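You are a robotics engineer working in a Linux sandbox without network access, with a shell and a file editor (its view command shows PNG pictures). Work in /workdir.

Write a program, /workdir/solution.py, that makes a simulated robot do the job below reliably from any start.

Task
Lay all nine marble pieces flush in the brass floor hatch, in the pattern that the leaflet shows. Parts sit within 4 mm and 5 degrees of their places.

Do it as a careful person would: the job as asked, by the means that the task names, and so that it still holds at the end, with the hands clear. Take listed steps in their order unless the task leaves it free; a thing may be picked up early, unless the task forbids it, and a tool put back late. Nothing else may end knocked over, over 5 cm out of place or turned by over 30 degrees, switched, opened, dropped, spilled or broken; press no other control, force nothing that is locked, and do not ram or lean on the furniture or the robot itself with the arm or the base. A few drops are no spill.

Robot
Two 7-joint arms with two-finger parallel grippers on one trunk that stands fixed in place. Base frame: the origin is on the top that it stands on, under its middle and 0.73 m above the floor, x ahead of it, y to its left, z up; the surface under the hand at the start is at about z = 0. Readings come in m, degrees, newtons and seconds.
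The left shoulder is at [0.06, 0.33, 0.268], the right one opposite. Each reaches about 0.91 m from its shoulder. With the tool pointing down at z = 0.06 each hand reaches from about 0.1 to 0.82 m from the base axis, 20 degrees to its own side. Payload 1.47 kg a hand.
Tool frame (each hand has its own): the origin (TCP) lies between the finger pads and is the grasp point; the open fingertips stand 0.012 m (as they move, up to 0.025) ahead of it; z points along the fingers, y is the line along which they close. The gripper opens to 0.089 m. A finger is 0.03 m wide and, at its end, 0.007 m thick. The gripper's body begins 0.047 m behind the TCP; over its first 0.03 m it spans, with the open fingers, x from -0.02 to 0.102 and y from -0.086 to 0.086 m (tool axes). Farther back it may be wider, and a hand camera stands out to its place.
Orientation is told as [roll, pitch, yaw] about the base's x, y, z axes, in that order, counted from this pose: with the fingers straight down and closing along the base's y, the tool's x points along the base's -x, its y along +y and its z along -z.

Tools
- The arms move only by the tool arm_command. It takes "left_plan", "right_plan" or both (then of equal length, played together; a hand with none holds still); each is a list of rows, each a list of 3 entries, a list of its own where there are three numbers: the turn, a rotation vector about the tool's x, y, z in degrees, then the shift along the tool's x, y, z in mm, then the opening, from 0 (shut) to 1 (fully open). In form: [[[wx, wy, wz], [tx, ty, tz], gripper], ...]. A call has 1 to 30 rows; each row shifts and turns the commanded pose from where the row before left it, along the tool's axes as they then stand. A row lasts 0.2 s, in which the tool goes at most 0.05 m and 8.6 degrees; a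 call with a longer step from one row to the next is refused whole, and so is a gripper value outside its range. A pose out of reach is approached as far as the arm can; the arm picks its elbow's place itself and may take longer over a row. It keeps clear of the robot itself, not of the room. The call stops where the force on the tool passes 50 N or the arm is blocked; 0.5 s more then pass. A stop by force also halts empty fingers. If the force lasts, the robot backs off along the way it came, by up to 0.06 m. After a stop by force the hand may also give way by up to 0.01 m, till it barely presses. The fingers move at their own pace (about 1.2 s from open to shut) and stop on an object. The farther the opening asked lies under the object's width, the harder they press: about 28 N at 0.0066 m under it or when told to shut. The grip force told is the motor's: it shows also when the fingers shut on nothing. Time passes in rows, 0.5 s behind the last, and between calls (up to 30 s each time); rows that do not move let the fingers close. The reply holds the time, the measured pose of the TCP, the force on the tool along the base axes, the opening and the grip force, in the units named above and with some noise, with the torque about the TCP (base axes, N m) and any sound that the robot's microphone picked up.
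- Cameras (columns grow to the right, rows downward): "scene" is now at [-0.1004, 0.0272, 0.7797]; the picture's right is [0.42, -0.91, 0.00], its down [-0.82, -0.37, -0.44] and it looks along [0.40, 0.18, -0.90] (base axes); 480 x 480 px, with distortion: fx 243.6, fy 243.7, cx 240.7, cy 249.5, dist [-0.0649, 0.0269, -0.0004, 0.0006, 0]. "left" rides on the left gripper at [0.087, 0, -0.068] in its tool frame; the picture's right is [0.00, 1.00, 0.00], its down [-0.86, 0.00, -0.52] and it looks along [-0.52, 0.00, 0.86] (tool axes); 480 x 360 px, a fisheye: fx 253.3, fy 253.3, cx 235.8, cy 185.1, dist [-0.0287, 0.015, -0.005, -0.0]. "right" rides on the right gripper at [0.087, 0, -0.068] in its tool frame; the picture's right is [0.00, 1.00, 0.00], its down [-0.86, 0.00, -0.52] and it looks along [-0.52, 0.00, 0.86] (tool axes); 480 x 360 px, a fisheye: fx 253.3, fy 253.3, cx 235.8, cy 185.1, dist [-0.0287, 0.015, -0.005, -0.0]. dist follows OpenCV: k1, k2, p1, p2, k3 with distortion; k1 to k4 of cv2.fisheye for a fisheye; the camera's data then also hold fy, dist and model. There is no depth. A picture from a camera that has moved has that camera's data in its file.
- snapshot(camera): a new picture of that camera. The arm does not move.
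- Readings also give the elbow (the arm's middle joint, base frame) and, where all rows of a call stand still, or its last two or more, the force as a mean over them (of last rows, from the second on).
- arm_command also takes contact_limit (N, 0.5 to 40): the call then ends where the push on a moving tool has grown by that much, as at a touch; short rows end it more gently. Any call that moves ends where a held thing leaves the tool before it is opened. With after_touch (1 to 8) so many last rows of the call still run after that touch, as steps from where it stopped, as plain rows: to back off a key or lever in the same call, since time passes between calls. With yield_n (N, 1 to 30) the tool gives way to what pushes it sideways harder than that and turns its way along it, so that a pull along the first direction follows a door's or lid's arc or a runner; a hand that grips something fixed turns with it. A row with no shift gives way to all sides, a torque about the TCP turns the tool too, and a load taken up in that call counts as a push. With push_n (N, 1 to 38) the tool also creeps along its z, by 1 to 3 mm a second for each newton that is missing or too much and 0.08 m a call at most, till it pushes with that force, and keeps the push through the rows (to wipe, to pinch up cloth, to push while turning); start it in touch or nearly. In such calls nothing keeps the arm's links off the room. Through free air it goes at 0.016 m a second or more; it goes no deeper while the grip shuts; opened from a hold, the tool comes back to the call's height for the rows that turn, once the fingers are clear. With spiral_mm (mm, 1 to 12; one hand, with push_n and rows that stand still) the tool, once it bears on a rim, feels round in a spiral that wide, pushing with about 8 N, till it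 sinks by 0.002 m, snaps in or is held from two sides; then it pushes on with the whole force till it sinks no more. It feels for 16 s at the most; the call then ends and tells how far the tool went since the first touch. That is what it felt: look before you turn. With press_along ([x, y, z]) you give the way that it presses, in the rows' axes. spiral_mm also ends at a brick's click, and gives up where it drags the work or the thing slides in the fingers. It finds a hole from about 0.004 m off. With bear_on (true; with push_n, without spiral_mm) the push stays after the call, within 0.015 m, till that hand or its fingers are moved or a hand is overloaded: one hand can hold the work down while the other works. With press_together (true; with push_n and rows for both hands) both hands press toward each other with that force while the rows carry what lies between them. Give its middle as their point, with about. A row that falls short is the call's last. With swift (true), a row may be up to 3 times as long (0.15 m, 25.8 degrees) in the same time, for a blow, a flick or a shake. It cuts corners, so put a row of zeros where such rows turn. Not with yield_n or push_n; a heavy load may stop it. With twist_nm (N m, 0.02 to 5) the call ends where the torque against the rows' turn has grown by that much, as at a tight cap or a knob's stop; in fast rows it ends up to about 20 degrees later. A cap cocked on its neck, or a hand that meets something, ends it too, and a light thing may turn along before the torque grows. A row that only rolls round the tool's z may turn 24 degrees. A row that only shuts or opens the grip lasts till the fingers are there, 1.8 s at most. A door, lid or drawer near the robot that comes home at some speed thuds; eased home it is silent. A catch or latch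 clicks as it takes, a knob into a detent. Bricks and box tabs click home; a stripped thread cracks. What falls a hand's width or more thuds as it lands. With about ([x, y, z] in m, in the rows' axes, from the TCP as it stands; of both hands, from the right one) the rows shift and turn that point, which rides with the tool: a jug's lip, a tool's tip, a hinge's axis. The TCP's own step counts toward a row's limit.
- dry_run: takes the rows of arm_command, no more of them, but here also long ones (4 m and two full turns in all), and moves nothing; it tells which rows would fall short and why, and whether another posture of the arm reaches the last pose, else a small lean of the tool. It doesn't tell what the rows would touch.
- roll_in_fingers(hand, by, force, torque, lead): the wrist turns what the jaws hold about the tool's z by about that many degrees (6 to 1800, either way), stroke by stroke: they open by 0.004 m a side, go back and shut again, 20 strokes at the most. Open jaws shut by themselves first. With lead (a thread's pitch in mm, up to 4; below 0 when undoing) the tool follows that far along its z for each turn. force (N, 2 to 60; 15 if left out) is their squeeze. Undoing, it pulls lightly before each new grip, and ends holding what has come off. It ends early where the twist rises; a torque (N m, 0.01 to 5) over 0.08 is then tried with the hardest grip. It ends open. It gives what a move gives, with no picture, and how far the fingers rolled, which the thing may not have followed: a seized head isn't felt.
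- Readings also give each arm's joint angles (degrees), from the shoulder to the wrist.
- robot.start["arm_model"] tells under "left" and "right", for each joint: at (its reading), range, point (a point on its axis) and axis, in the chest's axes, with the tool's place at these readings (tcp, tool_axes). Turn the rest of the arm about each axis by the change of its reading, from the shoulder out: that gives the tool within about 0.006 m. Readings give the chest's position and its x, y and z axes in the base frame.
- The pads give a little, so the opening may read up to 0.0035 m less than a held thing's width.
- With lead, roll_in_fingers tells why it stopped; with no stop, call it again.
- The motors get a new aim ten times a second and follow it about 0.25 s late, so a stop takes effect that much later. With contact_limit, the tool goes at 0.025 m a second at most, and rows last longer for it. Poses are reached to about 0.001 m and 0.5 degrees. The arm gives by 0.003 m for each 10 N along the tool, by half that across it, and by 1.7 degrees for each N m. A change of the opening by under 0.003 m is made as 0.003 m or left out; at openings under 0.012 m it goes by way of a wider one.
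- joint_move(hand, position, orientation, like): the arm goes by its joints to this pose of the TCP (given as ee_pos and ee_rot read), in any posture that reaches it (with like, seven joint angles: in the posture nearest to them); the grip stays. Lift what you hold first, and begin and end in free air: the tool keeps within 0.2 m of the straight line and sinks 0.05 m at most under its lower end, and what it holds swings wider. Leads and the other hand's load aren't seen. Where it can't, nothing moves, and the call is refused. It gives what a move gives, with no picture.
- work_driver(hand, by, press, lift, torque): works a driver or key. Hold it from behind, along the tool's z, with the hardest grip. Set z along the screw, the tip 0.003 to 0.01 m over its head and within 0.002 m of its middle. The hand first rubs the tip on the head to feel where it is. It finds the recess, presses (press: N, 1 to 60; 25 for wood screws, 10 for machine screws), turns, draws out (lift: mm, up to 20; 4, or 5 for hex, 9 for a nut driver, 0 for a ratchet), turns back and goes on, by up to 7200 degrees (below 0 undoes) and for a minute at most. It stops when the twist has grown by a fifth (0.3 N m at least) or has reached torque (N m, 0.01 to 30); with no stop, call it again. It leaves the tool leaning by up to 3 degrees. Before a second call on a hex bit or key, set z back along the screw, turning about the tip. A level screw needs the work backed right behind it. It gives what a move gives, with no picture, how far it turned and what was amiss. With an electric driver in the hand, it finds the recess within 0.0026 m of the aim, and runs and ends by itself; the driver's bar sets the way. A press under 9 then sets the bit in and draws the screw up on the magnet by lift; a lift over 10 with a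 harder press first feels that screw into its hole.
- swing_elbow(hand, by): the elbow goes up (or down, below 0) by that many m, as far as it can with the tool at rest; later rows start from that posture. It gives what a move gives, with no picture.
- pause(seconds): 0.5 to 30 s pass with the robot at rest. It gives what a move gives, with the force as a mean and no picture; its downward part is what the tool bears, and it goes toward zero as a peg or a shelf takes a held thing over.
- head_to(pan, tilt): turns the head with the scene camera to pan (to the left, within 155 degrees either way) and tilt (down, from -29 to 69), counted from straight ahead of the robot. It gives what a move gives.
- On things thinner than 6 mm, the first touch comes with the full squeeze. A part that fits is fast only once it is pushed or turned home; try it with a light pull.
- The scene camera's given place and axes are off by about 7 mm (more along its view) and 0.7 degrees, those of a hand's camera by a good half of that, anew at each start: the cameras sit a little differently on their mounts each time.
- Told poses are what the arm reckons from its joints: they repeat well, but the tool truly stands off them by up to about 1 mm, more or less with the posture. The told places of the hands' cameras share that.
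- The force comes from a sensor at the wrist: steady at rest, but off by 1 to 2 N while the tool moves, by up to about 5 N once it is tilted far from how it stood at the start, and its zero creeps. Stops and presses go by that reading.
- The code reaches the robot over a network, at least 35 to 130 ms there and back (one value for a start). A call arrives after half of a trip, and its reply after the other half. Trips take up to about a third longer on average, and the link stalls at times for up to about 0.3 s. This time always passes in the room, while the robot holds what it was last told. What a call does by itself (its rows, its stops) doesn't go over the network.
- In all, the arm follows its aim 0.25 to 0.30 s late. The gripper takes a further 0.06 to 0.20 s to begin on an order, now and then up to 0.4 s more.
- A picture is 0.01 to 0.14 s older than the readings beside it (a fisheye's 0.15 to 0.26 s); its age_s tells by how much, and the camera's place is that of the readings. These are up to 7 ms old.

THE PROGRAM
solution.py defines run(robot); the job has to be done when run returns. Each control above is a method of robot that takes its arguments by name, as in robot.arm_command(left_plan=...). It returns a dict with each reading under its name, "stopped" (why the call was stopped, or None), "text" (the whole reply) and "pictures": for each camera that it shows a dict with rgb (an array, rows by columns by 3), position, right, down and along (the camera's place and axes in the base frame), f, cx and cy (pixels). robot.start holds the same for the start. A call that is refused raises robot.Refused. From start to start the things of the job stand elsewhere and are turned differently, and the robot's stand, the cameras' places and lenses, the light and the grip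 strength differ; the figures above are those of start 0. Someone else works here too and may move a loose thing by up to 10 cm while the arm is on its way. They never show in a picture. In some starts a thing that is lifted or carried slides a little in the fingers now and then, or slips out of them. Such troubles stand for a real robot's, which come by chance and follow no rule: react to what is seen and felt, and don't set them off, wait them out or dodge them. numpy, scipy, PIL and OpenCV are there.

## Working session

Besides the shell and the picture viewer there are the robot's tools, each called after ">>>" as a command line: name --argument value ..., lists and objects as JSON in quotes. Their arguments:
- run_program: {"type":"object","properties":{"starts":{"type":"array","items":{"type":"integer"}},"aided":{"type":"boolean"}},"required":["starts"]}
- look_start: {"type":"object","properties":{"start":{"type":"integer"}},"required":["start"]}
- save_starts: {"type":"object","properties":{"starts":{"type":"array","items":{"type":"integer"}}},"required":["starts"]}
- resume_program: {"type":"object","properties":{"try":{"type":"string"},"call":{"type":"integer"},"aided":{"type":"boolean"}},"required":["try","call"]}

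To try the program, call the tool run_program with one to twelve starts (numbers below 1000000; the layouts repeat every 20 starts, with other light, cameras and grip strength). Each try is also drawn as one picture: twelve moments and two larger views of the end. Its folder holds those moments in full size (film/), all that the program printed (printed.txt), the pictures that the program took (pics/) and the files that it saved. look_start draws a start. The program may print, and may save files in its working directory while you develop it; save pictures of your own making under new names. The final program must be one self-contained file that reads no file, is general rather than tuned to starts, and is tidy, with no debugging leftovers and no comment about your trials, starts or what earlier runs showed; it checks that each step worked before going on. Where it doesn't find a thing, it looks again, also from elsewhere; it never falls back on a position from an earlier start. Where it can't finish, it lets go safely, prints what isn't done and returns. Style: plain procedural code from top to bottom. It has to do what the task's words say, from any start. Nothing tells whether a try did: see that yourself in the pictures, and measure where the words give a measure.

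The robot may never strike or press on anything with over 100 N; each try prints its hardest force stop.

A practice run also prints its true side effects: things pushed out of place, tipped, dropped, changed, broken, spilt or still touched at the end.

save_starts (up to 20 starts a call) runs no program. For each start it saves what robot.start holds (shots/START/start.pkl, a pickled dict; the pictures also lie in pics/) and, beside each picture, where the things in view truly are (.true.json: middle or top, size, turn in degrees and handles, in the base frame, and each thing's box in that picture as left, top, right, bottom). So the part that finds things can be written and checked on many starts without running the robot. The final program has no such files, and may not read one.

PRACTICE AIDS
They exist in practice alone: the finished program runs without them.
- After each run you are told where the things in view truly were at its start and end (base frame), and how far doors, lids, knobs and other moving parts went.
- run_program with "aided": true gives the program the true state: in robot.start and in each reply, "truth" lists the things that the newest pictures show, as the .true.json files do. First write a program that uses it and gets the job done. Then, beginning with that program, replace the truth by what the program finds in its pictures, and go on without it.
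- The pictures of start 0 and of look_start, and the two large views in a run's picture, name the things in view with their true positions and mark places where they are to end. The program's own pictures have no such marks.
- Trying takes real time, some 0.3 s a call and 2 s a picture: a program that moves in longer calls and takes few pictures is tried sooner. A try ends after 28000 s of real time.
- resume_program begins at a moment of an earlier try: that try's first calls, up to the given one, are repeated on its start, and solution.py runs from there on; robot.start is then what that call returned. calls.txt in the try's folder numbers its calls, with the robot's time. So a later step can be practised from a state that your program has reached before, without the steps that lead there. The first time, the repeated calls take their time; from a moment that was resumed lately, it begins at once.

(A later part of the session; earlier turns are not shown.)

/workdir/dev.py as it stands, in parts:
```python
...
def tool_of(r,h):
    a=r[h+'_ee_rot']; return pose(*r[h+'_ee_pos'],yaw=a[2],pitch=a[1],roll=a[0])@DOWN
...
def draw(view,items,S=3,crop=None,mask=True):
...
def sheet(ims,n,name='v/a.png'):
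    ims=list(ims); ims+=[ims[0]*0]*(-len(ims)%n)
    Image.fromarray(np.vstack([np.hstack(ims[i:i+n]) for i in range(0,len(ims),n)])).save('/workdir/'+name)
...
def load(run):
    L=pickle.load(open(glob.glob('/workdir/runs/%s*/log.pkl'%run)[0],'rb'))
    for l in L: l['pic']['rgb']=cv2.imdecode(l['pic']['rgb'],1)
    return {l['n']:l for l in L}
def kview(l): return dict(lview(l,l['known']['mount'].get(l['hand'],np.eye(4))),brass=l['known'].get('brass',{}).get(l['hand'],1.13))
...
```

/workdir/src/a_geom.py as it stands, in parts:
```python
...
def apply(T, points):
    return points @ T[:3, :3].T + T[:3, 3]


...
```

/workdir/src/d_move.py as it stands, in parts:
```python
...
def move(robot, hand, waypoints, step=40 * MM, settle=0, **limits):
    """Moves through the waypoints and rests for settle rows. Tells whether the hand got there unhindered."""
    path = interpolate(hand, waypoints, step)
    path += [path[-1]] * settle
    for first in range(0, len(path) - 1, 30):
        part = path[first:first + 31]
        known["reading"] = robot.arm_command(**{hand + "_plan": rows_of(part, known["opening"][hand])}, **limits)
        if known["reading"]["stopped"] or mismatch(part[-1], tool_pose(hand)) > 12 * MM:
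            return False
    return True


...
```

```bash
cd /workdir; W=210 ./p 015 8 | grep -v "follow_hatch\|creep.*w0.0000" | sed -e 's/arm_command //' | awk '/advance/{n++} n>=3' | head -150
```

```text
#134 advance () -> None ====================
#134 best_plan ((5, 6), (2, 3)) -> (5, left, [0.0 0.0 23.9|y0.0], 2) 
   #137 TRUTH [('strip', (0.332, 0.114, 0.014), 86.0, 0)]
#137 sight_piece ((view137), 5) -> True ([237.1 329.9 15.8|y89.7], 0.6742)
#139 sight_piece ((view137, view139), 5) -> True ([237.1 329.8 15.8|y89.8], 0.7201)
#141 sight_piece ((view137, view139, view141), 5) -> True ([237.2 329.7 15.6|y89.8], 0.7629)
#142 creep (left, ([237.2 329.7 53.9|y89.8]), 4, 0.015) -> True [-48.5 209.1 32.2|y94.3 r-0.1 p0.0] w0.0339[0.2, 0.0, 0.2]
#143 creep (left, ([237.2 329.7 39.9|y89.8])) -> True [-48.2 209.3 18.2|y94.4 r0.0 p-0.1] w0.0339[0.1, 0.1, -0.1]
#145 pick (left, 5, [0.0 0.0 23.9|y0.0]) -> [0.3 0.0 24.1|y0.0 r0.0 p0.1] 
   #147 left [0.2715, 0.19, 0.0771] w 0.0121 F [0.0, 0.1, 0.2] the held thing left the tool; the commanded pose is now the measured one []
#147 lay (left, strip, [0.3 0.0 24.1|y0.0 r0.0 p0.1], 2) -> None (1, 0)
#147 advance () -> None ====================
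   #150 TRUTH [('strip', (0.263, 0.223, 0.025), 153.0, 14)]
#153 note_pieces ((view150, view153), arr) -> None ((white, [207.7 -23.6 15.3|y124.1 r5.5 p-6.2]), (white, [361.6 -19.1 12.5|y-112.8]), (black, [167.5 -151.9 16.5|y-63.5 r-7.5 p-0.7]), (black, [348.1 -146.4 14.
#153 search (strip) -> None 
#153 best_plan ((6), (2, 3)) -> (6, left, [0.0 0.0 23.9|y0.0], 2) 
#156 sight_piece ((view156), 6) -> True ([261.9 221.3 22.6|y151.9 r14.1 p3.8], 0.7706)
#158 sight_piece ((view156, view158), 6) -> True ([262.7 222.7 25.0|y152.5 r11.0 p5.3], 0.7547)
#160 sight_piece ((view156, view158, view160), 6) -> True ([262.8 222.8 24.9|y152.4 r11.1 p5.5], 0.7787)
#161 creep (left, ([263.0 230.9 61.9|y152.4 r11.1 p5.5]), 4, 0.015) -> True [-15.2 112.6 40.3|y156.6 r11.0 p5.5] w0.0343[0.0, 0.6, -0.3]
#162 creep (left, ([262.9 227.9 48.2|y152.4 r11.1 p5.5])) -> True [-14.6 109.8 26.7|y156.6 r11.0 p5.5] w0.0343[0.2, 0.4, -0.1]
#164 pick (left, 6, [0.0 0.0 23.9|y0.0]) -> [-0.1 0.0 24.5|y0.0 r0.0 p0.3] 
   #166 left [0.267, 0.2097, 0.0779] w 0.0125 F [0.0, 0.4, -0.3] the held thing left the tool; the commanded pose is now the measured one []
#166 lay (left, strip, [-0.1 0.0 24.5|y0.0 r0.0 p0.3], 2) -> None (1, 0)
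#166 advance () -> None ====================
   #169 TRUTH [('strip', (0.264, 0.218, 0.008), 179.0, 0)]
#172 note_pieces ((view169, view172), arr) -> None ((white, [207.7 -23.6 15.3|y124.1 r5.5 p-6.2]), (white, [361.6 -19.1 12.5|y-112.8]), (black, [167.5 -151.9 16.5|y-63.5 r-7.5 p-0.7]), (black, [348.1 -146.4 14.
#172 search (strip) -> None 
#172 best_plan ((5, 6), (2, 3)) -> (5, left, [47.6 0.0 24.2|y0.0 r0.0 p45.0], None) 
   #173 dry left hand would fall short: row 10, 11, 12, 13, 14, 15, 16, 17 (row 10: the arm would meet the robot's body; short by 0.001 m and 4.0 degrees; no clear posture reaches the last pose from here; it do
   #174 dry left hand would fall short: row 15 (row 15: the arm would meet the robot's body; short by 0.019 m and 5.0 degrees; no clear posture reaches the last pose from here; it does with the tool turned by [
   #175 dry left hand would fall short: row 11, 12, 13, 14, 15, 16, 17, 18 (row 11: the arm would meet the robot's body; short by 0.002 m and 4.0 degrees; no clear posture reaches the last pose from here; it do
   #176 dry left hand would fall short: row 16 (row 16: the arm would meet the robot's body; short by 0.02 m and 5.0 degrees; no clear posture reaches the last pose from here; it does with the tool turned by [0
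   #177 dry left hand would fall short: row 15, 16, 17, 18, 19, 20, 21, 22 (row 15: the arm would meet the robot's body; short by 0.001 m and 4.0 degrees; no clear posture reaches the last pose from here; it do
   #178 dry left hand would fall short: row 20 (row 20: the arm would meet the robot's body; short by 0.02 m and 5.0 degrees; no clear posture reaches the last pose from here; it does with the tool turned by [0
#180 advance () -> None ====================
#180 best_plan ((5, 6), (2, 3)) -> (5, left, [-47.6 0.0 24.2|y180.0 r0.0 p45.0], None) 
#184 sight_piece ((view184), 5) -> True ([181.2 329.5 15.0|y-90.1], 0.744)
#186 sight_piece ((view184, view186), 5) -> True ([181.4 329.7 15.7|y-90.1], 0.8508)
#188 sight_piece ((view184, view186, view188), 5) -> True ([181.3 329.7 15.9|y-90.1], 0.8757)
#189 creep (left, ([181.4 387.3 50.1|y89.9 r0.0 p45.0]), 4, 0.015) -> True [-108.0 260.9 28.2|y94.4 r0.3 p45.2] w0.0343[-0.3, 0.5, -0.1]
#190 creep (left, ([181.4 377.4 40.2|y89.9 r0.0 p45.0])) -> True [-107.4 252.8 18.0|y94.4 r0.3 p45.2] w0.0343[-0.3, 0.2, 0.1]
#192 pick (left, 5, [-47.6 0.0 24.2|y180.0 r0.0 p45.0]) -> [16.9 0.0 51.1|y180.0 r0.0 p45.1] 
#195 creep (left, ([269.9 390.1 46.0|y90.2 r0.1 p45.2]), 2.5, 0.004) -> True [-19.9 271.7 23.6|y94.5 r0.1 p45.2] w0.0246[-0.3, 0.5, -1.2]
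   #196 left [0.2705, 0.3903, 0.04] w 0.0246 F [-1.1, 0.0, 1.2] TOUCH
#196 creep (left, ([269.9 390.1 30.0|y90.2 r0.1 p45.2]), 2.5) -> False [-19.8 271.8 18.0|y94.4 r-0.0 p45.2] w0.0246[-1.1, 0.0, 1.2]
#199 set_aside (left, strip, [16.9 0.0 51.1|y180.0 r0.0 p45.1]) -> None ((strip, [270.6 342.2 16.0|y-89.9 r0.0 p-0.1]))
#199 advance () -> None ====================
#199 best_plan ((5, 6), (2, 3)) -> (6, left, [0.0 0.0 23.9|y0.0], 2) 
   #200 dry left hand would fall short: row 4, 5, 6, 7, 8, 9, 10, 11, 12 (row 4: the arm would meet the robot's body; short by 0.008 m and 24.0 degrees; another posture of the arm reaches the last pose)
   #204 TRUTH [('strip', (0.27, 0.343, 0.016), -90.0, 0)]
#204 sight_piece ((view204), 6) -> True ([269.8 341.1 15.8|y-90.3], 0.7325)
#206 sight_piece ((view204, view206), 6) -> True ([269.9 341.2 15.5|y-90.2], 0.7586)
#208 sight_piece ((view204, view206, view208), 6) -> True ([269.7 341.1 15.4|y-90.2], 0.7452)
#209 creep (left, ([269.7 341.1 53.9|y-90.2]), 4, 0.015) -> True [-16.5 223.2 31.8|y-85.9 r0.0 p0.1] w0.0328[0.2, 0.2, -0.1]
#210 creep (left, ([269.7 341.1 39.9|y-90.2])) -> True [-16.1 223.1 18.1|y-85.9 r0.0 p0.1] w0.0328[0.2, 0.3, 0.0]
#212 pick (left, 6, [0.0 0.0 23.9|y0.0]) -> [-0.1 0.0 23.9|y0.0 r0.0 p0.4] 
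   #215 TRUTH [('strip', (0.275, 0.181, 0.049), 176.0, 0)]
#215 sight_held (view215, strip, [-0.1 0.0 23.9|y0.0 r0.0 p0.4]) -> [0.4 0.2 24.5|y0.1 r0.0 p0.3] 
   #217 TRUTH [('strip', (0.274, 0.181, 0.035), 176.0, 0)]
#217 sight_held (view217, strip, [0.4 0.2 24.5|y0.1 r0.0 p0.3]) -> [0.5 0.7 24.7|y0.2 r0.1 p0.1] 
      w [-0.1 63.3 35.7|y180.0 r0.2 p0.1] [0.1, 0.1, -1.4, -0.01, 0.01, 0.0]
#219 creep (left, ([274.1 181.0 48.5|y175.9 r0.1 p-0.1])) -> True [-0.5 63.3 26.4|y-179.5 r0.2 p0.1] w0.0246[-0.1, 0.0, -1.5]
      w [-0.4 63.2 26.7|y-179.5 r-0.1 p-0.6] [0.0, -0.1, -1.5, -0.02, 0.01, -0.01]
#220 seat (left, strip, [274.1 181.0 48.5|y175.9 r0.1 p-0.1]) -> True 
   #226 left [0.2747, 0.178, 0.047] w 0.0 F [0.1, 0.1, 0.2] TOUCH
#227 press_home (left, 2) -> True 
#232 snug (left, 2) -> True 
#232 lay (left, strip, [-0.1 0.0 23.9|y0.0 r0.0 p0.4], 2) -> None (1, 0, 2)
#232 advance () -> None ====================
#232 best_plan ((5), (3)) -> None 
   #235 left [0.2643, 0.2177, 0.0409] w 0.0 F [0.3, -0.2, 0.1] TOUCH
   #237 left [0.2675, 0.2226, 0.0408] w 0.0 F [-0.4, 1.0, 1.3] TOUCH
#238 drag_clear (5) -> None 
#238 advance () -> None ====================
   #241 TRUTH [('strip', (0.275, 0.181, 0.014), 176.0, 0), ('strip', (0.268, 0.222, 0.008), 180.0, 0)]
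#244 note_pieces ((view241, view244), arr) -> None ((white, [207.7 -23.6 15.3|y124.1 r5.5 p-6.2]), (white, [361.6 -19.1 12.5|y-112.8]), (black, [167.5 -151.9 16.5|y-63.5 r-7.5 p-0.7]), (black, [348.1 -146.4 14.
#244 search (strip) -> None 
#244 best_plan ((5), (3)) -> None 
   #247 left [0.2686, 0.2215, 0.0408] w 0.0 F [-1.9, 0.5, 5.9] TOUCH
   #249 left [0.2699, 0.2281, 0.0409] w 0.0 F [-1.1, 0.7, 2.0] TOUCH
#250 drag_clear (5) -> None 
#250 advance () -> None ====================
   #253 TRUTH [('strip', (0.268, 0.223, 0.008), 180.0, 0)]
#256 note_pieces ((view253, view256), arr) -> None ((white, [207.7 -23.6 15.3|y124.1 r5.5 p-6.2]), (white, [361.6 -19.1 12.5|y-112.8]), (black, [167.5 -151.9 16.5|y-63.5 r-7.5 p-0.7]), (black, [348.1 -146.4 14.
#256 search (strip) -> None 
#256 best_plan ((5), (3)) -> None 
   #262 right [0.2686, 0.2221, 0.0402] w 0.0 F [0.2, -0.3, 1.1] TOUCH
   #264 right [0.2695, 0.2307, 0.0402] w 0.0 F [0.4, -0.1, 1.5] TOUCH
#265 drag_clear (5) -> None 
#265 advance () -> None ====================
   #268 TRUTH [('strip', (0.268, 0.224, 0.008), 180.0, 0)]
#271 note_pieces ((view268, view271), arr) -> None ((white, [207.7 -23.6 15.3|y124.1 r5.5 p-6.2]), (white, [361.6 -19.1 12.5|y-112.8]), (black, [167.5 -151.9 16.5|y-63.5 r-7.5 p-0.7]), (black, [348.1 -146.4 14.
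#271 search (strip) -> None 
#271 best_plan ((5), (3)) -> None 
   #272 dry right hand would fall short: row 1, 2, 3, 4 (row 1: the arm would meet the other arm; short by 0.032 m and 20.0 degrees; another posture of the arm reaches the last pose)
   #275 right [0.2682, 0.2229, 0.0403] w 0.0 F [-0.4, -0.4, 0.9] TOUCH
   #277 right [0.2689, 0.2299, 0.0402] w 0.0 F [-0.3, 0.3, 0.8] TOUCH
#278 drag_clear (5) -> None 
#278 advance () -> None ====================
   #279 dry right hand would fall short: row 2, 3, 4, 5, 6, 7 (row 2: the arm would meet the other arm; short by 0.01 m and 0.0 degrees; another posture of the arm reaches the last pose)
   #280 dry right hand would fall short: row 2 (row 2: the arm would meet the other arm; short by 0.01 m and 0.0 degrees; another posture of the arm reaches the last pose)
   #281 dry right hand would fall short: row 2, 3, 4, 5, 6, 7 (row 2: the arm would meet the other arm; short by 0.01 m and 0.0 degrees; another posture of the arm reaches the last pose)
   #282 dry right hand would fall short: row 2 (row 2: the arm would meet the other arm; short by 0.01 m and 0.0 degrees; another posture of the arm reaches the last pose)
   #283 dry right hand would fall short: row 2, 3, 4, 5, 6, 7, 8, 9, 10 (row 2: the arm would meet the other arm; short by 0.064 m and 0.0 degrees; another posture of the arm reaches the last pose)
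   #284 dry right hand would fall short: row 2, 3, 4, 5, 6, 7, 8, 9, 10, 11, 12 (row 2: the arm would meet the other arm; short by 0.064 m and 0.0 degrees; another posture of the arm reaches the last pose)
   #285 dry right hand would fall short: row 2, 3, 4 (row 2: the arm would meet the other arm; short by 0.01 m and 0.0 degrees; another posture of the arm reaches the last pose)
   #286 dry right hand would fall short: row 2 (row 2: the arm would meet the other arm; short by 0.01 m and 0.0 degrees; another posture of the arm reaches the last pose)
   #287 dry right hand would fall short: row 2, 3, 4 (row 2: the arm would meet the other arm; short by 0.01 m and 0.0 degrees; another posture of the arm reaches the last pose)
   #288 dry right hand would fall short: row 2 (row 2: the arm would meet the other arm; short by 0.01 m and 0.0 degrees; another posture of the arm reaches the last pose)
   #289 dry right hand would fall short: row 2, 3, 4, 5, 6, 7 (row 2: the arm would meet the other arm; short by 0.064 m and 0.0 degrees; another posture of the arm reaches the last pose)
   #290 dry right hand would fall short: row 2, 3, 4, 5, 6, 7, 8, 9 (row 2: the arm would meet the other arm; short by 0.064 m and 0.0 degrees; another posture of the arm reaches the last pose)
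#290 note_pieces ((), arr) -> None ((white, [207.7 -23.6 15.3|y124.1 r5.5 p-6.2]), (white, [361.6 -19.1 12.5|y-112.8]), (black, [167.5 -151.9 16.5|y-63.5 r-7.5 p-0.7]), (black, [348.1 -146.4 14.0|y-142.3]), (di
   #291 dry right hand would fall short: row 2, 3, 4, 5, 6, 7 (row 2: the arm would meet the other arm; short by 0.01 m and 0.0 degrees; another posture of the arm reaches the last pose)
   #292 dry right hand would fall short: row 2 (row 2: the arm would meet the other arm; short by 0.01 m and 0.0 degrees; another posture of the arm reaches the last pose)
   #293 dry right hand would fall short: row 2, 3, 4, 5, 6, 7 (row 2: the arm would meet the other arm; short by 0.01 m and 0.0 degrees; another posture of the arm reaches the last pose)
   #294 dry right hand would fall short: row 2 (row 2: the arm would meet the other arm; short by 0.01 m and 0.0 degrees; another posture of the arm reaches the last pose)
   #295 dry right hand would fall short: row 2, 3, 4, 5, 6, 7, 8, 9, 10 (row 2: the arm would meet the other arm; short by 0.064 m and 0.0 degrees; another posture of the arm reaches the last pose)
   #296 dry right hand would fall short: row 2, 3, 4 (row 2: the arm would meet the other arm; short by 0.064 m and 0.0 degrees; another posture of the arm reaches the last pose)
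   #297 dry right hand would fall short: row 2 (row 2: the arm would meet the other arm; short by 0.01 m and 0.0 degrees; another posture of the arm reaches the last pose)
   #298 dry right hand would fall short: row 2 (row 2: the arm would meet the other arm; short by 0.01 m and 0.0 degrees; another posture of the arm reaches the last pose)
   #299 dry right hand would fall short: row 2 (row 2: the arm would meet the other arm; short by 0.01 m and 0.0 degrees; another posture of the arm reaches the last pose)
   #300 dry right hand would fall short: row 2 (row 2: the arm would meet the other arm; short by 0.01 m and 0.0 degrees; another posture of the arm reaches the last pose)
   #301 dry right hand would fall short: row 2, 3, 4, 5 (row 2: the arm would meet the other arm; short by 0.064 m and 0.0 degrees; another posture of the arm reaches the last pose)
   #302 dry right hand would fall short: row 2, 3, 4 (row 2: the arm would meet the other arm; short by 0.064 m and 0.0 degrees; another posture of the arm reaches the last pose)
#302 note_pieces ((), arr) -> None ((white, [207.7 -23.6 15.3|y124.1 r5.5 p-6.2]), (white, [361.6 -19.1 12.5|y-112.8]), (black, [167.5 -151.9 16.5|y-63.5 r-7.5 p-0.7]), (black, [348.1 -146.4 14.0|y-142.3]), (di
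   #303 dry right hand would fall short: row 2 (row 2: the arm would meet the other arm; short by 0.039 m and 0.0 degrees; another posture of the arm reaches the last pose)
   #304 dry right hand would fall short: row 2 (row 2: the arm would meet the other arm; short by 0.039 m and 0.0 degrees; another posture of the arm reaches the last pose)
   #305 dry right hand would fall short: row 2 (row 2: the arm would meet the other arm; short by 0.039 m and 0.0 degrees; another posture of the arm reaches the last pose)
   #306 dry right hand would fall short: row 2 (row 2: the arm would meet the other arm; short by 0.039 m and 0.0 degrees; another posture of the arm reaches the last pose)
   #307 dry right hand would fall short: row 2, 3, 4 (row 2: the arm would meet the other arm; short by 0.064 m and 0.0 degrees; another posture of the arm reaches the last pose)
   #308 dry right hand would fall short: row 2, 3, 4 (row 2: the arm would meet the other arm; short by 0.064 m and 0.0 degrees; another posture of the arm reaches the last pose)
   #309 dry right hand would fall short: row 2 (row 2: the arm would meet the other arm; short by 0.039 m and 0.0 degrees; another posture of the arm reaches the last pose)
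   #310 dry right hand would fall short: row 2 (row 2: the arm would meet the other arm; short by 0.039 m and 0.0 degrees; another posture of the arm reaches the last pose)
   #311 dry right hand would fall short: row 2 (row 2: the arm would meet the other arm; short by 0.039 m and 0.0 degrees; another posture of the arm reaches the last pose)
   #312 dry right hand would fall short: row 2 (row 2: the arm would meet the other arm; short by 0.039 m and 0.0 degrees; another posture of the arm reaches the last pose)
   #313 dry right hand would fall short: row 2, 3, 4 (row 2: the arm would meet the other arm; short by 0.064 m and 0.0 degrees; another posture of the arm reaches the last pose)
   #314 dry right hand would fall short: row 2, 3, 4 (row 2: the arm would meet the other arm; short by 0.064 m and 0.0 degrees; another posture of the arm reaches the last pose)
   #315 dry right hand would fall short: row 2 (row 2: the arm would meet the other arm; short by 0.039 m and 0.0 degrees; another posture of the arm reaches the last pose)
   #316 dry right hand would fall short: row 2 (row 2: the arm would meet the other arm; short by 0.039 m and 0.0 degrees; another posture of the arm reaches the last pose)
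   #317 dry right hand would fall short: row 2 (row 2: the arm would meet the other arm; short by 0.039 m and 0.0 degrees; another posture of the arm reaches the last pose)
   #318 dry right hand would fall short: row 2 (row 2: the arm would meet the other arm; short by 0.039 m and 0.0 degrees; another posture of the arm reaches the last pose)
   #319 dry right hand would fall short: row 2, 3, 4 (row 2: the arm would meet the other arm; short by 0.064 m and 0.0 degrees; another posture of the arm reaches the last pose)
   #320 dry right hand would fall short: row 2, 3, 4 (row 2: the arm would meet the other arm; short by 0.064 m and 0.0 degrees; another posture of the arm reaches the last pose)
#320 note_pieces (()) -> None ((white, [207.7 -23.6 15.3|y124.1 r5.5 p-6.2]), (white, [361.6 -19.1 12.5|y-112.8]), (black, [167.5 -151.9 16.5|y-63.5 r-7.5 p-0.7]), (black, [348.1 -146.4 14.0|y-142.3]), (diamond
#332 note_pieces ((view326, view329, view332)) -> None ((white, [207.7 -23.6 15.3|y124.1 r5.5 p-6.2]), (white, [361.6 -19.1 12.5|y-112.8]), (black, [167.5 -151.9 16.5|y-63.5 r-7.5 p-0.7]), (black, [348.1 -146.4
#332 search (strip) -> None 
#332 best_plan ((5), (3)) -> None 
   #335 left [0.2691, 0.222, 0.0409] w 0.0 F [0.2, 0.2, 0.3] TOUCH
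   #337 left [0.27, 0.2244, 0.0408] w 0.0 F [-0.1, 2.1, 4.6] TOUCH
```

View /workdir/runs/015_start8/film.png

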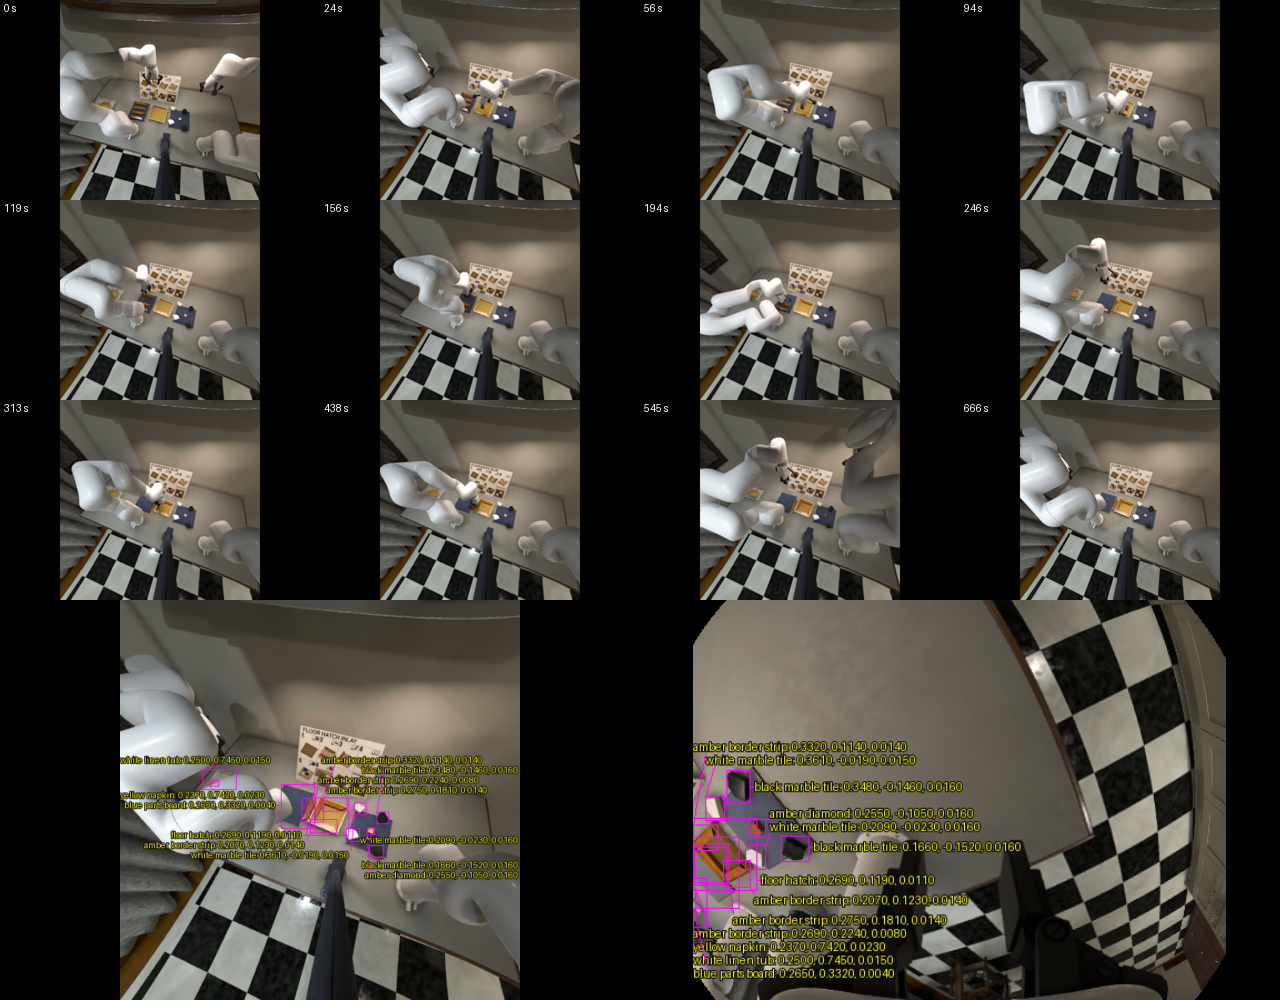

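```bash
cd /workdir; W=260 ./p 015 8 | grep -v "dry\|note_pieces" | awk '/^#332 search/{f=1} f' | grep -n "arm_command\|joint_move" | grep -v TOUCH; grep -n "" runs/015_start8/calls.txt | sed -n '1,3p'; python3 - <<'E'
from dev import *
log=load('015_start8')
print([(n,l['tag']) for n,l in log.items() if n>140])
sheet([draw(kview(log[n]),[],2,mask=False) for n in (150,169,241,244)],2)
E
```

```text
34:   #383 joint_move right [0.4415, -0.2348, 0.396] w 0.0339 F [0.8, 0.4, 1.4] stopped (right hand): the arm was blocked; the commanded pose is now the measured one []
50:   #411 joint_move right [0.4236, -0.198, 0.4211] w 0.0889 F [0.4, -0.6, -0.6] stopped (right hand): the force on the tool passed its limit at 123 N (the readings are from after the stop);  []
60:   #423 joint_move right [0.4229, -0.2015, 0.4217] w 0.0889 F [-0.6, 0.4, 0.1] stopped (right hand): the arm was blocked (hand on something outside); the commanded pose is now the measured  []
1:1 0.8 s arm_command
2:2 4.1 s joint_move
3:3 5.2 s arm_command
[(141, 'pick'), (150, 'look_from'), (153, 'look_from'), (156, 'pick'), (158, 'pick'), (160, 'pick'), (169, 'look_from'), (172, 'look_from'), (184, 'pick'), (186, 'pick'), (188, 'pick'), (204, 'pick'), (206, 'pick'), (208, 'pick'), (215, 'align'), (217, 'align'), (241, 'look_from'), (244, 'look_from'), (253, 'look_from'), (256, 'look_from'), (268, 'look_from'), (271, 'look_from'), (326, 'look_from'), (329, 'look_from'), (332, 'look_from'), (341, 'look_from'), (344, 'look_from'), (353, 'look_from'), (356, 'look_from'), (368, 'look_from'), (371, 'look_from'), (374, 'pick'), (376, 'pick'), (378, 'pick'), (387, 'pick'), (389, 'pick'), (391, 'pick'), (406, 'look_from'), (409, 'look_from'), (415, 'pick'), (417, 'pick'), (419, 'pick'), (426, 'pick'), (428, 'pick'), (430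, 'pick'), (438, 'pick'), (440, 'pick'), (442, 'pick'), (451, 'pick'), (453, 'pick'), (455, 'pick'), (464, 'pick'), (466, 'pick'), (468, 'pick'), (477, 'pick'), (479, 'pick'), (481, 'pick')]
```

View /workdir/v/a.png

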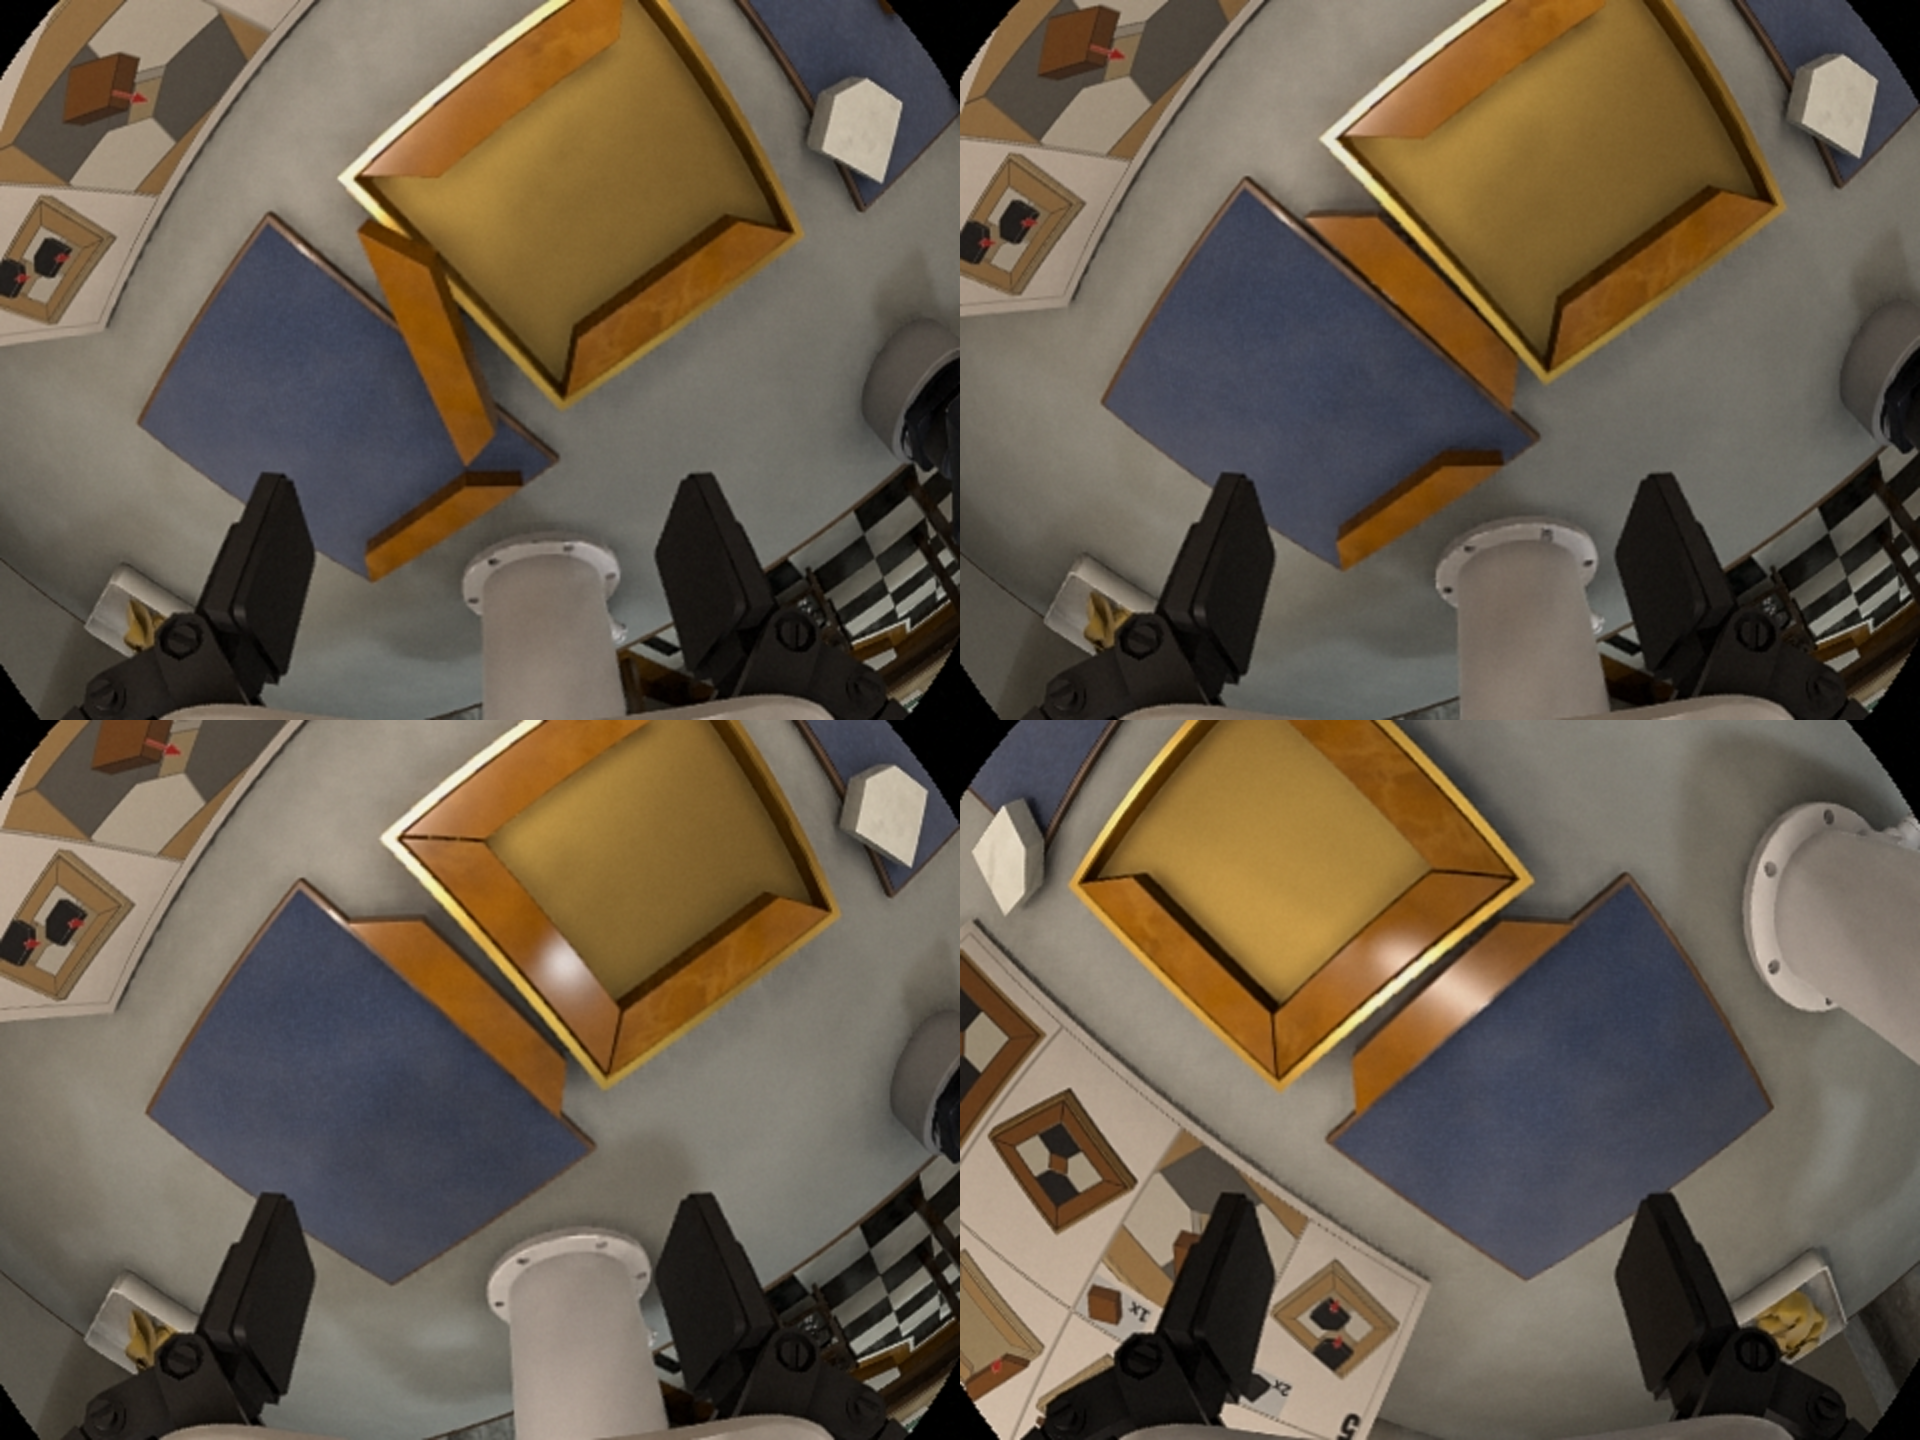

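```bash
cd /workdir; W=230 ./p 015 8 | grep -v "note_pieces\|follow_hatch" | awk '/^#371 search/{f=1} f' | head -60; python3 - <<'E'
from dev import *
log=load('015_start8')
for n in (19,28,268,271,368,371,374,378,387,406,409,415,419,426):
    if n in log:
        r=log[n]['r']; print(n,log[n]['hand'],'R',r['right_ee_pos'],r['right_ee_rot'],r['right_joint angles'],r['right_elbow'],'L',r['left_joint angles'])
E
sed -n '378,424p' runs/015_start8/calls.txt | tr '\n' ';'; ls runs/015_start8/film
```

```text
#371 search (strip) -> None 
#371 best_plan ((5), (3)) -> (5, right, [-42.5 0.0 25.1|y180.0 r0.0 p30.0], None) 
#374 sight_piece ((view374), 5) -> True ([271.2 225.2 10.5|y179.7 r-8.4 p2.2], 0.9215)
#376 sight_piece ((view374, view376), 5) -> True ([271.5 224.9 11.3|y179.9 r-7.9 p1.8], 0.8652)
#378 sight_piece ((view374, view376, view378), 5) -> True ([271.6 224.7 11.4|y179.9 r-5.9 p1.9], 0.7975)
#379 creep (right, ([319.7 220.7 50.0|y3.3 r6.7 p27.9]), 4, 0.015) -> True [42.4 106.7 28.5|y7.4 r6.7 p27.8] w0.0339[-0.4, 0.1, 0.6]
   #380 arm_command right [0.3147, 0.2211, 0.0414] w 0.0343 F [-0.6, -0.5, 0.7] TOUCH
#380 creep (right, ([313.2 222.0 37.7|y3.3 r6.7 p27.9])) -> False [37.1 106.2 19.4|y7.8 r6.6 p27.9] w0.0343[-0.6, -0.5, 0.7]
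#381 pick (right, 5, [-42.5 0.0 25.1|y180.0 r0.0 p30.0]) -> None 
#381 advance () -> None ====================
#381 best_plan ((5), (3)) -> (5, left, [-30.0 0.0 23.9|y180.0], 3) 
   #383 joint_move right [0.4415, -0.2348, 0.396] w 0.0339 F [0.8, 0.4, 1.4] stopped (right hand): the arm was blocked; the commanded pose is now the measured one []
#387 sight_piece ((view387), 5) -> True ([269.1 223.3 7.2|y180.0], 0.8615)
#389 sight_piece ((view387, view389), 5) -> True ([269.0 223.2 7.6|y179.9], 0.8921)
#391 sight_piece ((view387, view389, view391), 5) -> True ([269.1 223.2 7.5|y179.9], 0.8836)
#392 creep (left, ([299.1 223.2 45.9|y-0.1]), 4, 0.015) -> True [21.4 107.1 23.7|y4.3 r0.0 p0.1] w0.0347[0.2, 0.3, 0.7]
   #393 arm_command left [0.2993, 0.2237, 0.0442] w 0.0343 F [0.1, 0.4, 0.0] TOUCH
#393 creep (left, ([299.1 223.2 31.9|y-0.1])) -> False [21.6 107.6 22.2|y4.2 r0.0 p0.1] w0.0343[0.1, 0.4, 0.0]
#394 pick (left, 5, [-30.0 0.0 23.9|y180.0]) -> None 
#394 advance () -> None ====================
#394 best_plan ((5), (3)) -> None 
   #399 arm_command right [0.27, 0.2225, 0.0405] w 0.0 F [-0.3, 0.2, 0.9] TOUCH
#399 creep (right, ([269.1 223.2 34.7|y-0.1]), 3, 0.002) -> False [-7.6 104.3 18.5|y4.4 r0.2 p0.0] w0.0000[-0.3, 0.2, 0.9]
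#402 drag_clear (5) -> None 
#402 advance () -> None ====================
   #403 dry right hand would fall short: row 3, 4, 5, 6, 7 (row 3: the arm would meet the other arm; short by 0.002 m and 27.0 degrees; another posture of the arm reaches the last pose)
#409 search (strip) -> None 
#409 best_plan ((5), (3)) -> (5, left, [-30.0 0.0 23.9|y0.0], 3) 
   #411 joint_move right [0.4236, -0.198, 0.4211] w 0.0889 F [0.4, -0.6, -0.6] stopped (right hand): the force on the tool passed its limit at 123 N (the readings are from after the stop);  []
#415 sight_piece ((view415), 5) -> True ([268.8 222.2 6.7|y179.9], 0.9425)
#417 sight_piece ((view415, view417), 5) -> True ([269.6 223.0 9.9|y179.9], 0.8562)
#419 sight_piece ((view415, view417, view419), 5) -> True ([269.4 223.2 9.9|y179.8], 0.7907)
#420 creep (left, ([299.4 223.1 45.9|y179.8]), 4, 0.015) -> True [21.5 107.2 24.7|y-176.1] w0.0347[0.0, 0.3, 0.2]
   #421 arm_command left [0.2994, 0.2235, 0.0438] w 0.0343 F [0.0, 1.1, -0.1] TOUCH
#421 creep (left, ([299.4 223.1 31.9|y179.8])) -> False [21.7 107.4 21.8|y-176.1] w0.0343[0.0, 1.1, -0.1]
#422 pick (left, 5, [-30.0 0.0 23.9|y0.0]) -> None 
#422 advance () -> None ====================
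#422 best_plan ((5), (3)) -> (5, left, [-42.5 0.0 25.1|y180.0 r0.0 p30.0], None) 
   #423 joint_move right [0.4229, -0.2015, 0.4217] w 0.0889 F [-0.6, 0.4, 0.1] stopped (right hand): the arm was blocked (hand on something outside); the commanded pose is now the measured  []
#426 sight_piece ((view426), 5) -> True ([269.4 223.5 9.2|y-179.8], 0.8894)
#428 sight_piece ((view426, view428), 5) -> True ([268.7 223.8 7.2|y179.9], 0.8944)
#430 sight_piece ((view426, view428, view430), 5) -> True ([268.7 223.8 6.9|y179.9], 0.869)
#431 creep (left, ([318.1 223.7 45.2|y-0.1 r-0.0 p30.0]), 4, 0.015) -> True [39.9 109.1 23.7|y4.2 r-0.2 p29.5] w0.0347[0.2, 0.8, 1.1]
   #432 arm_command left [0.3147, 0.2235, 0.0385] w 0.0347 F [0.0, 0.5, 1.2] TOUCH
#432 creep (left, ([311.1 223.7 33.1|y-0.1 r-0.0 p30.0])) -> False [36.9 108.6 16.5|y4.3 r0.1 p30.2] w0.0347[0.0, 0.5, 1.2]
#433 pick (left, 5, [-42.5 0.0 25.1|y180.0 r0.0 p30.0]) -> None 
#433 advance () -> None ====================
#433 best_plan ((5), (3)) -> (5, right, [-30.0 0.0 23.9|y180.0], 3) 
#438 sight_piece ((view438), 5) -> True ([268.7 226.4 10.6|y-179.5 r-9.6 p-2.2], 0.8944)
#440 sight_piece ((view438, view440), 5) -> True ([268.5 225.5 10.1|y179.9], 0.7187)
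#442 sight_piece ((view438, view440, view442), 5) -> True ([269.4 226.5 13.3|y-179.9 r-16.2 p-1.3], 0.7574)
#443 creep (right, ([300.3 216.0 49.0|y0.1 r16.2 p1.3]), 4, 0.015) -> True [22.6 99.9 28.5|y4.4 r16.3 p1.4] w0.0335[0.0, 1.1, 2.1]
   #444 arm_command right [0.3002, 0.2156, 0.0505] w 0.0335 F [0.1, 0.2, 3.1] TOUCH
#444 creep (right, ([299.9 219.9 35.6|y0.1 r16.2 p1.3])) -> False [23.1 99.6 28.5|y4.3 r16.1 p1.4] w0.0335[0.1, 0.2, 3.1]
#445 pick (right, 5, [-30.0 0.0 23.9|y180.0]) -> None 
#445 advance () -> None ====================
#445 best_plan ((5), (3)) -> (5, left, [-30.0 0.0 23.9|y180.0], 3) 
#451 sight_piece ((view451), 5) -> True ([269.1 223.9 6.5|y179.8], 0.864)
#453 sight_piece ((view451, view453), 5) -> True ([269.3 223.5 7.2|y179.8], 0.8928)
#455 sight_piece ((view451, view453, view455), 5) -> True ([269.4 223.5 7.2|y179.9], 0.8873)
19 right R [0.2725, 0.1238, 0.1492] [-0.1, -0.1, -135.0] [30.9, 13.4, 35.8, 116.8, -9.6, 52.7, 26.7] [0.1378, -0.247, 0.5428] L [-55.8, -35.4, -1.2, 130.1, -0.5, 85.3, -26.6]
28 right R [0.3305, -0.3111, 0.261] [-0.2, 19.7, -90.0] [16.2, -43.7, -22.3, 147.5, 4.7, 74.4, -91.5] [-0.0952, -0.396, 0.513] L [-55.8, -35.4, -1.2, 130.1, -0.5, 85.3, -26.6]
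268 right R [0.2688, 0.2309, 0.1695] [0.2, -0.1, -134.9] [-66.2, -45.0, 117.3, 87.0, 40.8, 73.5, 0.9] [0.0119, -0.1061, 0.458] L [-55.8, -35.2, -1.2, 129.8, -0.6, 85.5, -26.8]
271 right R [0.2692, 0.2312, 0.1704] [0.1, 0.1, -45.1] [-75.1, -36.0, 133.3, 88.4, 27.6, 67.5, -82.0] [0.0452, -0.126, 0.4839] L [-55.8, -35.2, -1.2, 129.8, -0.6, 85.5, -26.8]
368 right R [0.2711, 0.2274, 0.1697] [-0.1, -0.2, -135.3] [-66.0, -44.8, 116.8, 87.6, 41.2, 73.5, 0.6] [0.012, -0.107, 0.459] L [-55.7, -35.4, -1.3, 130.0, -0.5, 85.4, -26.7]
371 right R [0.2697, 0.2282, 0.1693] [0.1, -0.1, -44.9] [-74.6, -35.8, 132.8, 89.2, 27.6, 67.2, -82.4] [0.044, -0.1271, 0.485] L [-55.7, -35.4, -1.3, 130.0, -0.5, 85.4, -26.7]
374 right R [0.3668, 0.2229, 0.1278] [16.3, 25.8, 33.6] [-119.6, -60.6, 158.1, 44.2, 40.6, 99.4, -165.4] [0.2148, -0.0968, 0.3688] L [-55.7, -35.4, -1.3, 130.0, -0.5, 85.4, -26.7]
378 right R [0.3323, 0.2164, 0.0718] [9.3, 28.0, 4.3] [-107.7, -49.4, 152.1, 76.5, 48.6, 78.6, -150.2] [0.16, -0.0969, 0.4229] L [-55.7, -35.4, -1.3, 130.0, -0.5, 85.4, -26.6]
387 left R [0.4416, -0.2351, 0.3959] [-11.3, -10.1, -77.4] [-82.2, -40.9, 67.2, 91.7, 23.8, 109.3, -116.7] [0.0839, -0.1489, 0.503] L [14.1, -36.9, 17.8, 162.3, 5.4, 54.5, -124.6]
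406 right R [0.2738, 0.2308, 0.1688] [-0.1, 0.2, -135.1] [-61.2, -59.4, 99.6, 85.3, 58.6, 84.0, -7.1] [-0.0178, -0.0799, 0.4101] L [-55.4, -35.6, -1.4, 130.2, -0.9, 85.2, -26.7]
409 right R [0.2738, 0.2308, 0.1701] [-0.3, -0.2, -45.0] [-64.6, -49.7, 111.2, 85.6, 46.7, 77.2, -92.2] [0.0029, -0.0961, 0.443] L [-55.4, -35.6, -1.4, 130.2, -0.9, 85.2, -26.7]
415 left R [0.4238, -0.1953, 0.4219] [10.1, -28.2, -115.1] [-69.9, -42.1, 69.2, 90.1, 9.4, 106.2, -71.3] [0.0431, -0.141, 0.4978] L [-27.8, -55.1, 51.3, 161.0, 43.6, 67.9, 18.5]
419 left R [0.4239, -0.1953, 0.4219] [10.1, -28.2, -115.1] [-69.9, -42.1, 69.2, 90.1, 9.4, 106.2, -71.3] [0.0431, -0.141, 0.4978] L [-24.3, -38.3, 57.5, 166.3, 45.8, 46.8, -8.4]
426 left R [0.4227, -0.2006, 0.4218] [10.7, -27.9, -116.8] [-69.5, -42.3, 68.4, 90.9, 9.4, 105.9, -70.4] [0.0419, -0.1421, 0.4979] L [-7.9, 4.5, 22.5, 128.5, 5.8, 76.6, -137.9]
378 484.4 s snapshot;379 486.2 s arm_command;380 489.1 s arm_command;381 490.1 s arm_command;382 493.0 s arm_command;383 496.1 s joint_move;384 499.9 s arm_command;385 500.0 s dry_run;386 502.6 s arm_command;387 502.7 s snapshot;388 505.2 s arm_command;389 505.3 s snapshot;390 507.1 s arm_command;391 507.2 s snapshot;392 509.1 s arm_command;393 510.5 s arm_command;394 511.5 s arm_command;395 513.7 s arm_command;396 517.0 s joint_move;397 517.1 s dry_run;398 521.1 s arm_command;399 524.6 s arm_command;400 525.6 s arm_command;401 527.1 s arm_command;402 528.1 s arm_command;403 528.1 s dry_run;404 528.2 s dry_run;405 533.4 s arm_command;406 533.5 s snapshot;407 533.6 s dry_run;408 537.0 s arm_command;409 537.1 s snapshot;410 539.5 s arm_command;411 541.4 s joint_move;412 545.0 s arm_command;413 545.1 s dry_run;414 549.1 s arm_command;415 549.2 s snapshot;416 551.7 s arm_command;417 551.8 s snapshot;418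 553.5 s arm_command;419 553.6 s snapshot;420 555.5 s arm_command;421 556.9 s arm_command;422 558.0 s arm_command;423 559.0 s joint_move;424 559.1 s dry_run;00_0s.png
01_24s.png
02_56s.png
03_94s.png
04_119s.png
05_156s.png
06_194s.png
07_246s.png
08_313s.png
09_438s.png
10_545s.png
11_666s.png
```

```bash
cd /workdir; python3 - <<'E'
from dev import *
log=load('015_start8')
T=tool_of(log[415]['r'],'right'); print(apply(T,np.array([[0,0,-0.247],[0.1,0,-0.07],[0,0,0.02]])).round(3))
a=np.array(Image.open('runs/015_start8/film/10_545s.png').convert('RGB')); b=np.array(Image.open('runs/015_start8/film/00_0s.png').convert('RGB'))
print(a.shape)
sheet([cv2.resize((255*(x/255.)**0.6).astype(np.uint8),None,fx=2,fy=2,interpolation=cv2.INTER_CUBIC) for x in (a,b)],2)
print(log[415]['r'].get('head pan, tilt'), json.load(open('shots/8/pics/000_scene.json')))
E
```

```text
[[ 0.433 -0.073  0.636]
 [ 0.464 -0.081  0.435]
 [ 0.423 -0.205  0.405]]
(400, 640, 3)
[20.0, 62.1] {'position': [-0.0886, 0.0152, 0.7868], 'right': [0.2086, -0.978, 0.0], 'down': [-0.8312, -0.1773, -0.527], 'along': [0.5154, 0.1099, -0.8499], 'f': 197.3, 'cx': 240.7, 'cy': 249.5, 'fy': 197.4, 'dist': [-0.0649, 0.0269, -0.0004, 0.0006, 0], 'model': 'radial', 'age_s': 0.019}
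```

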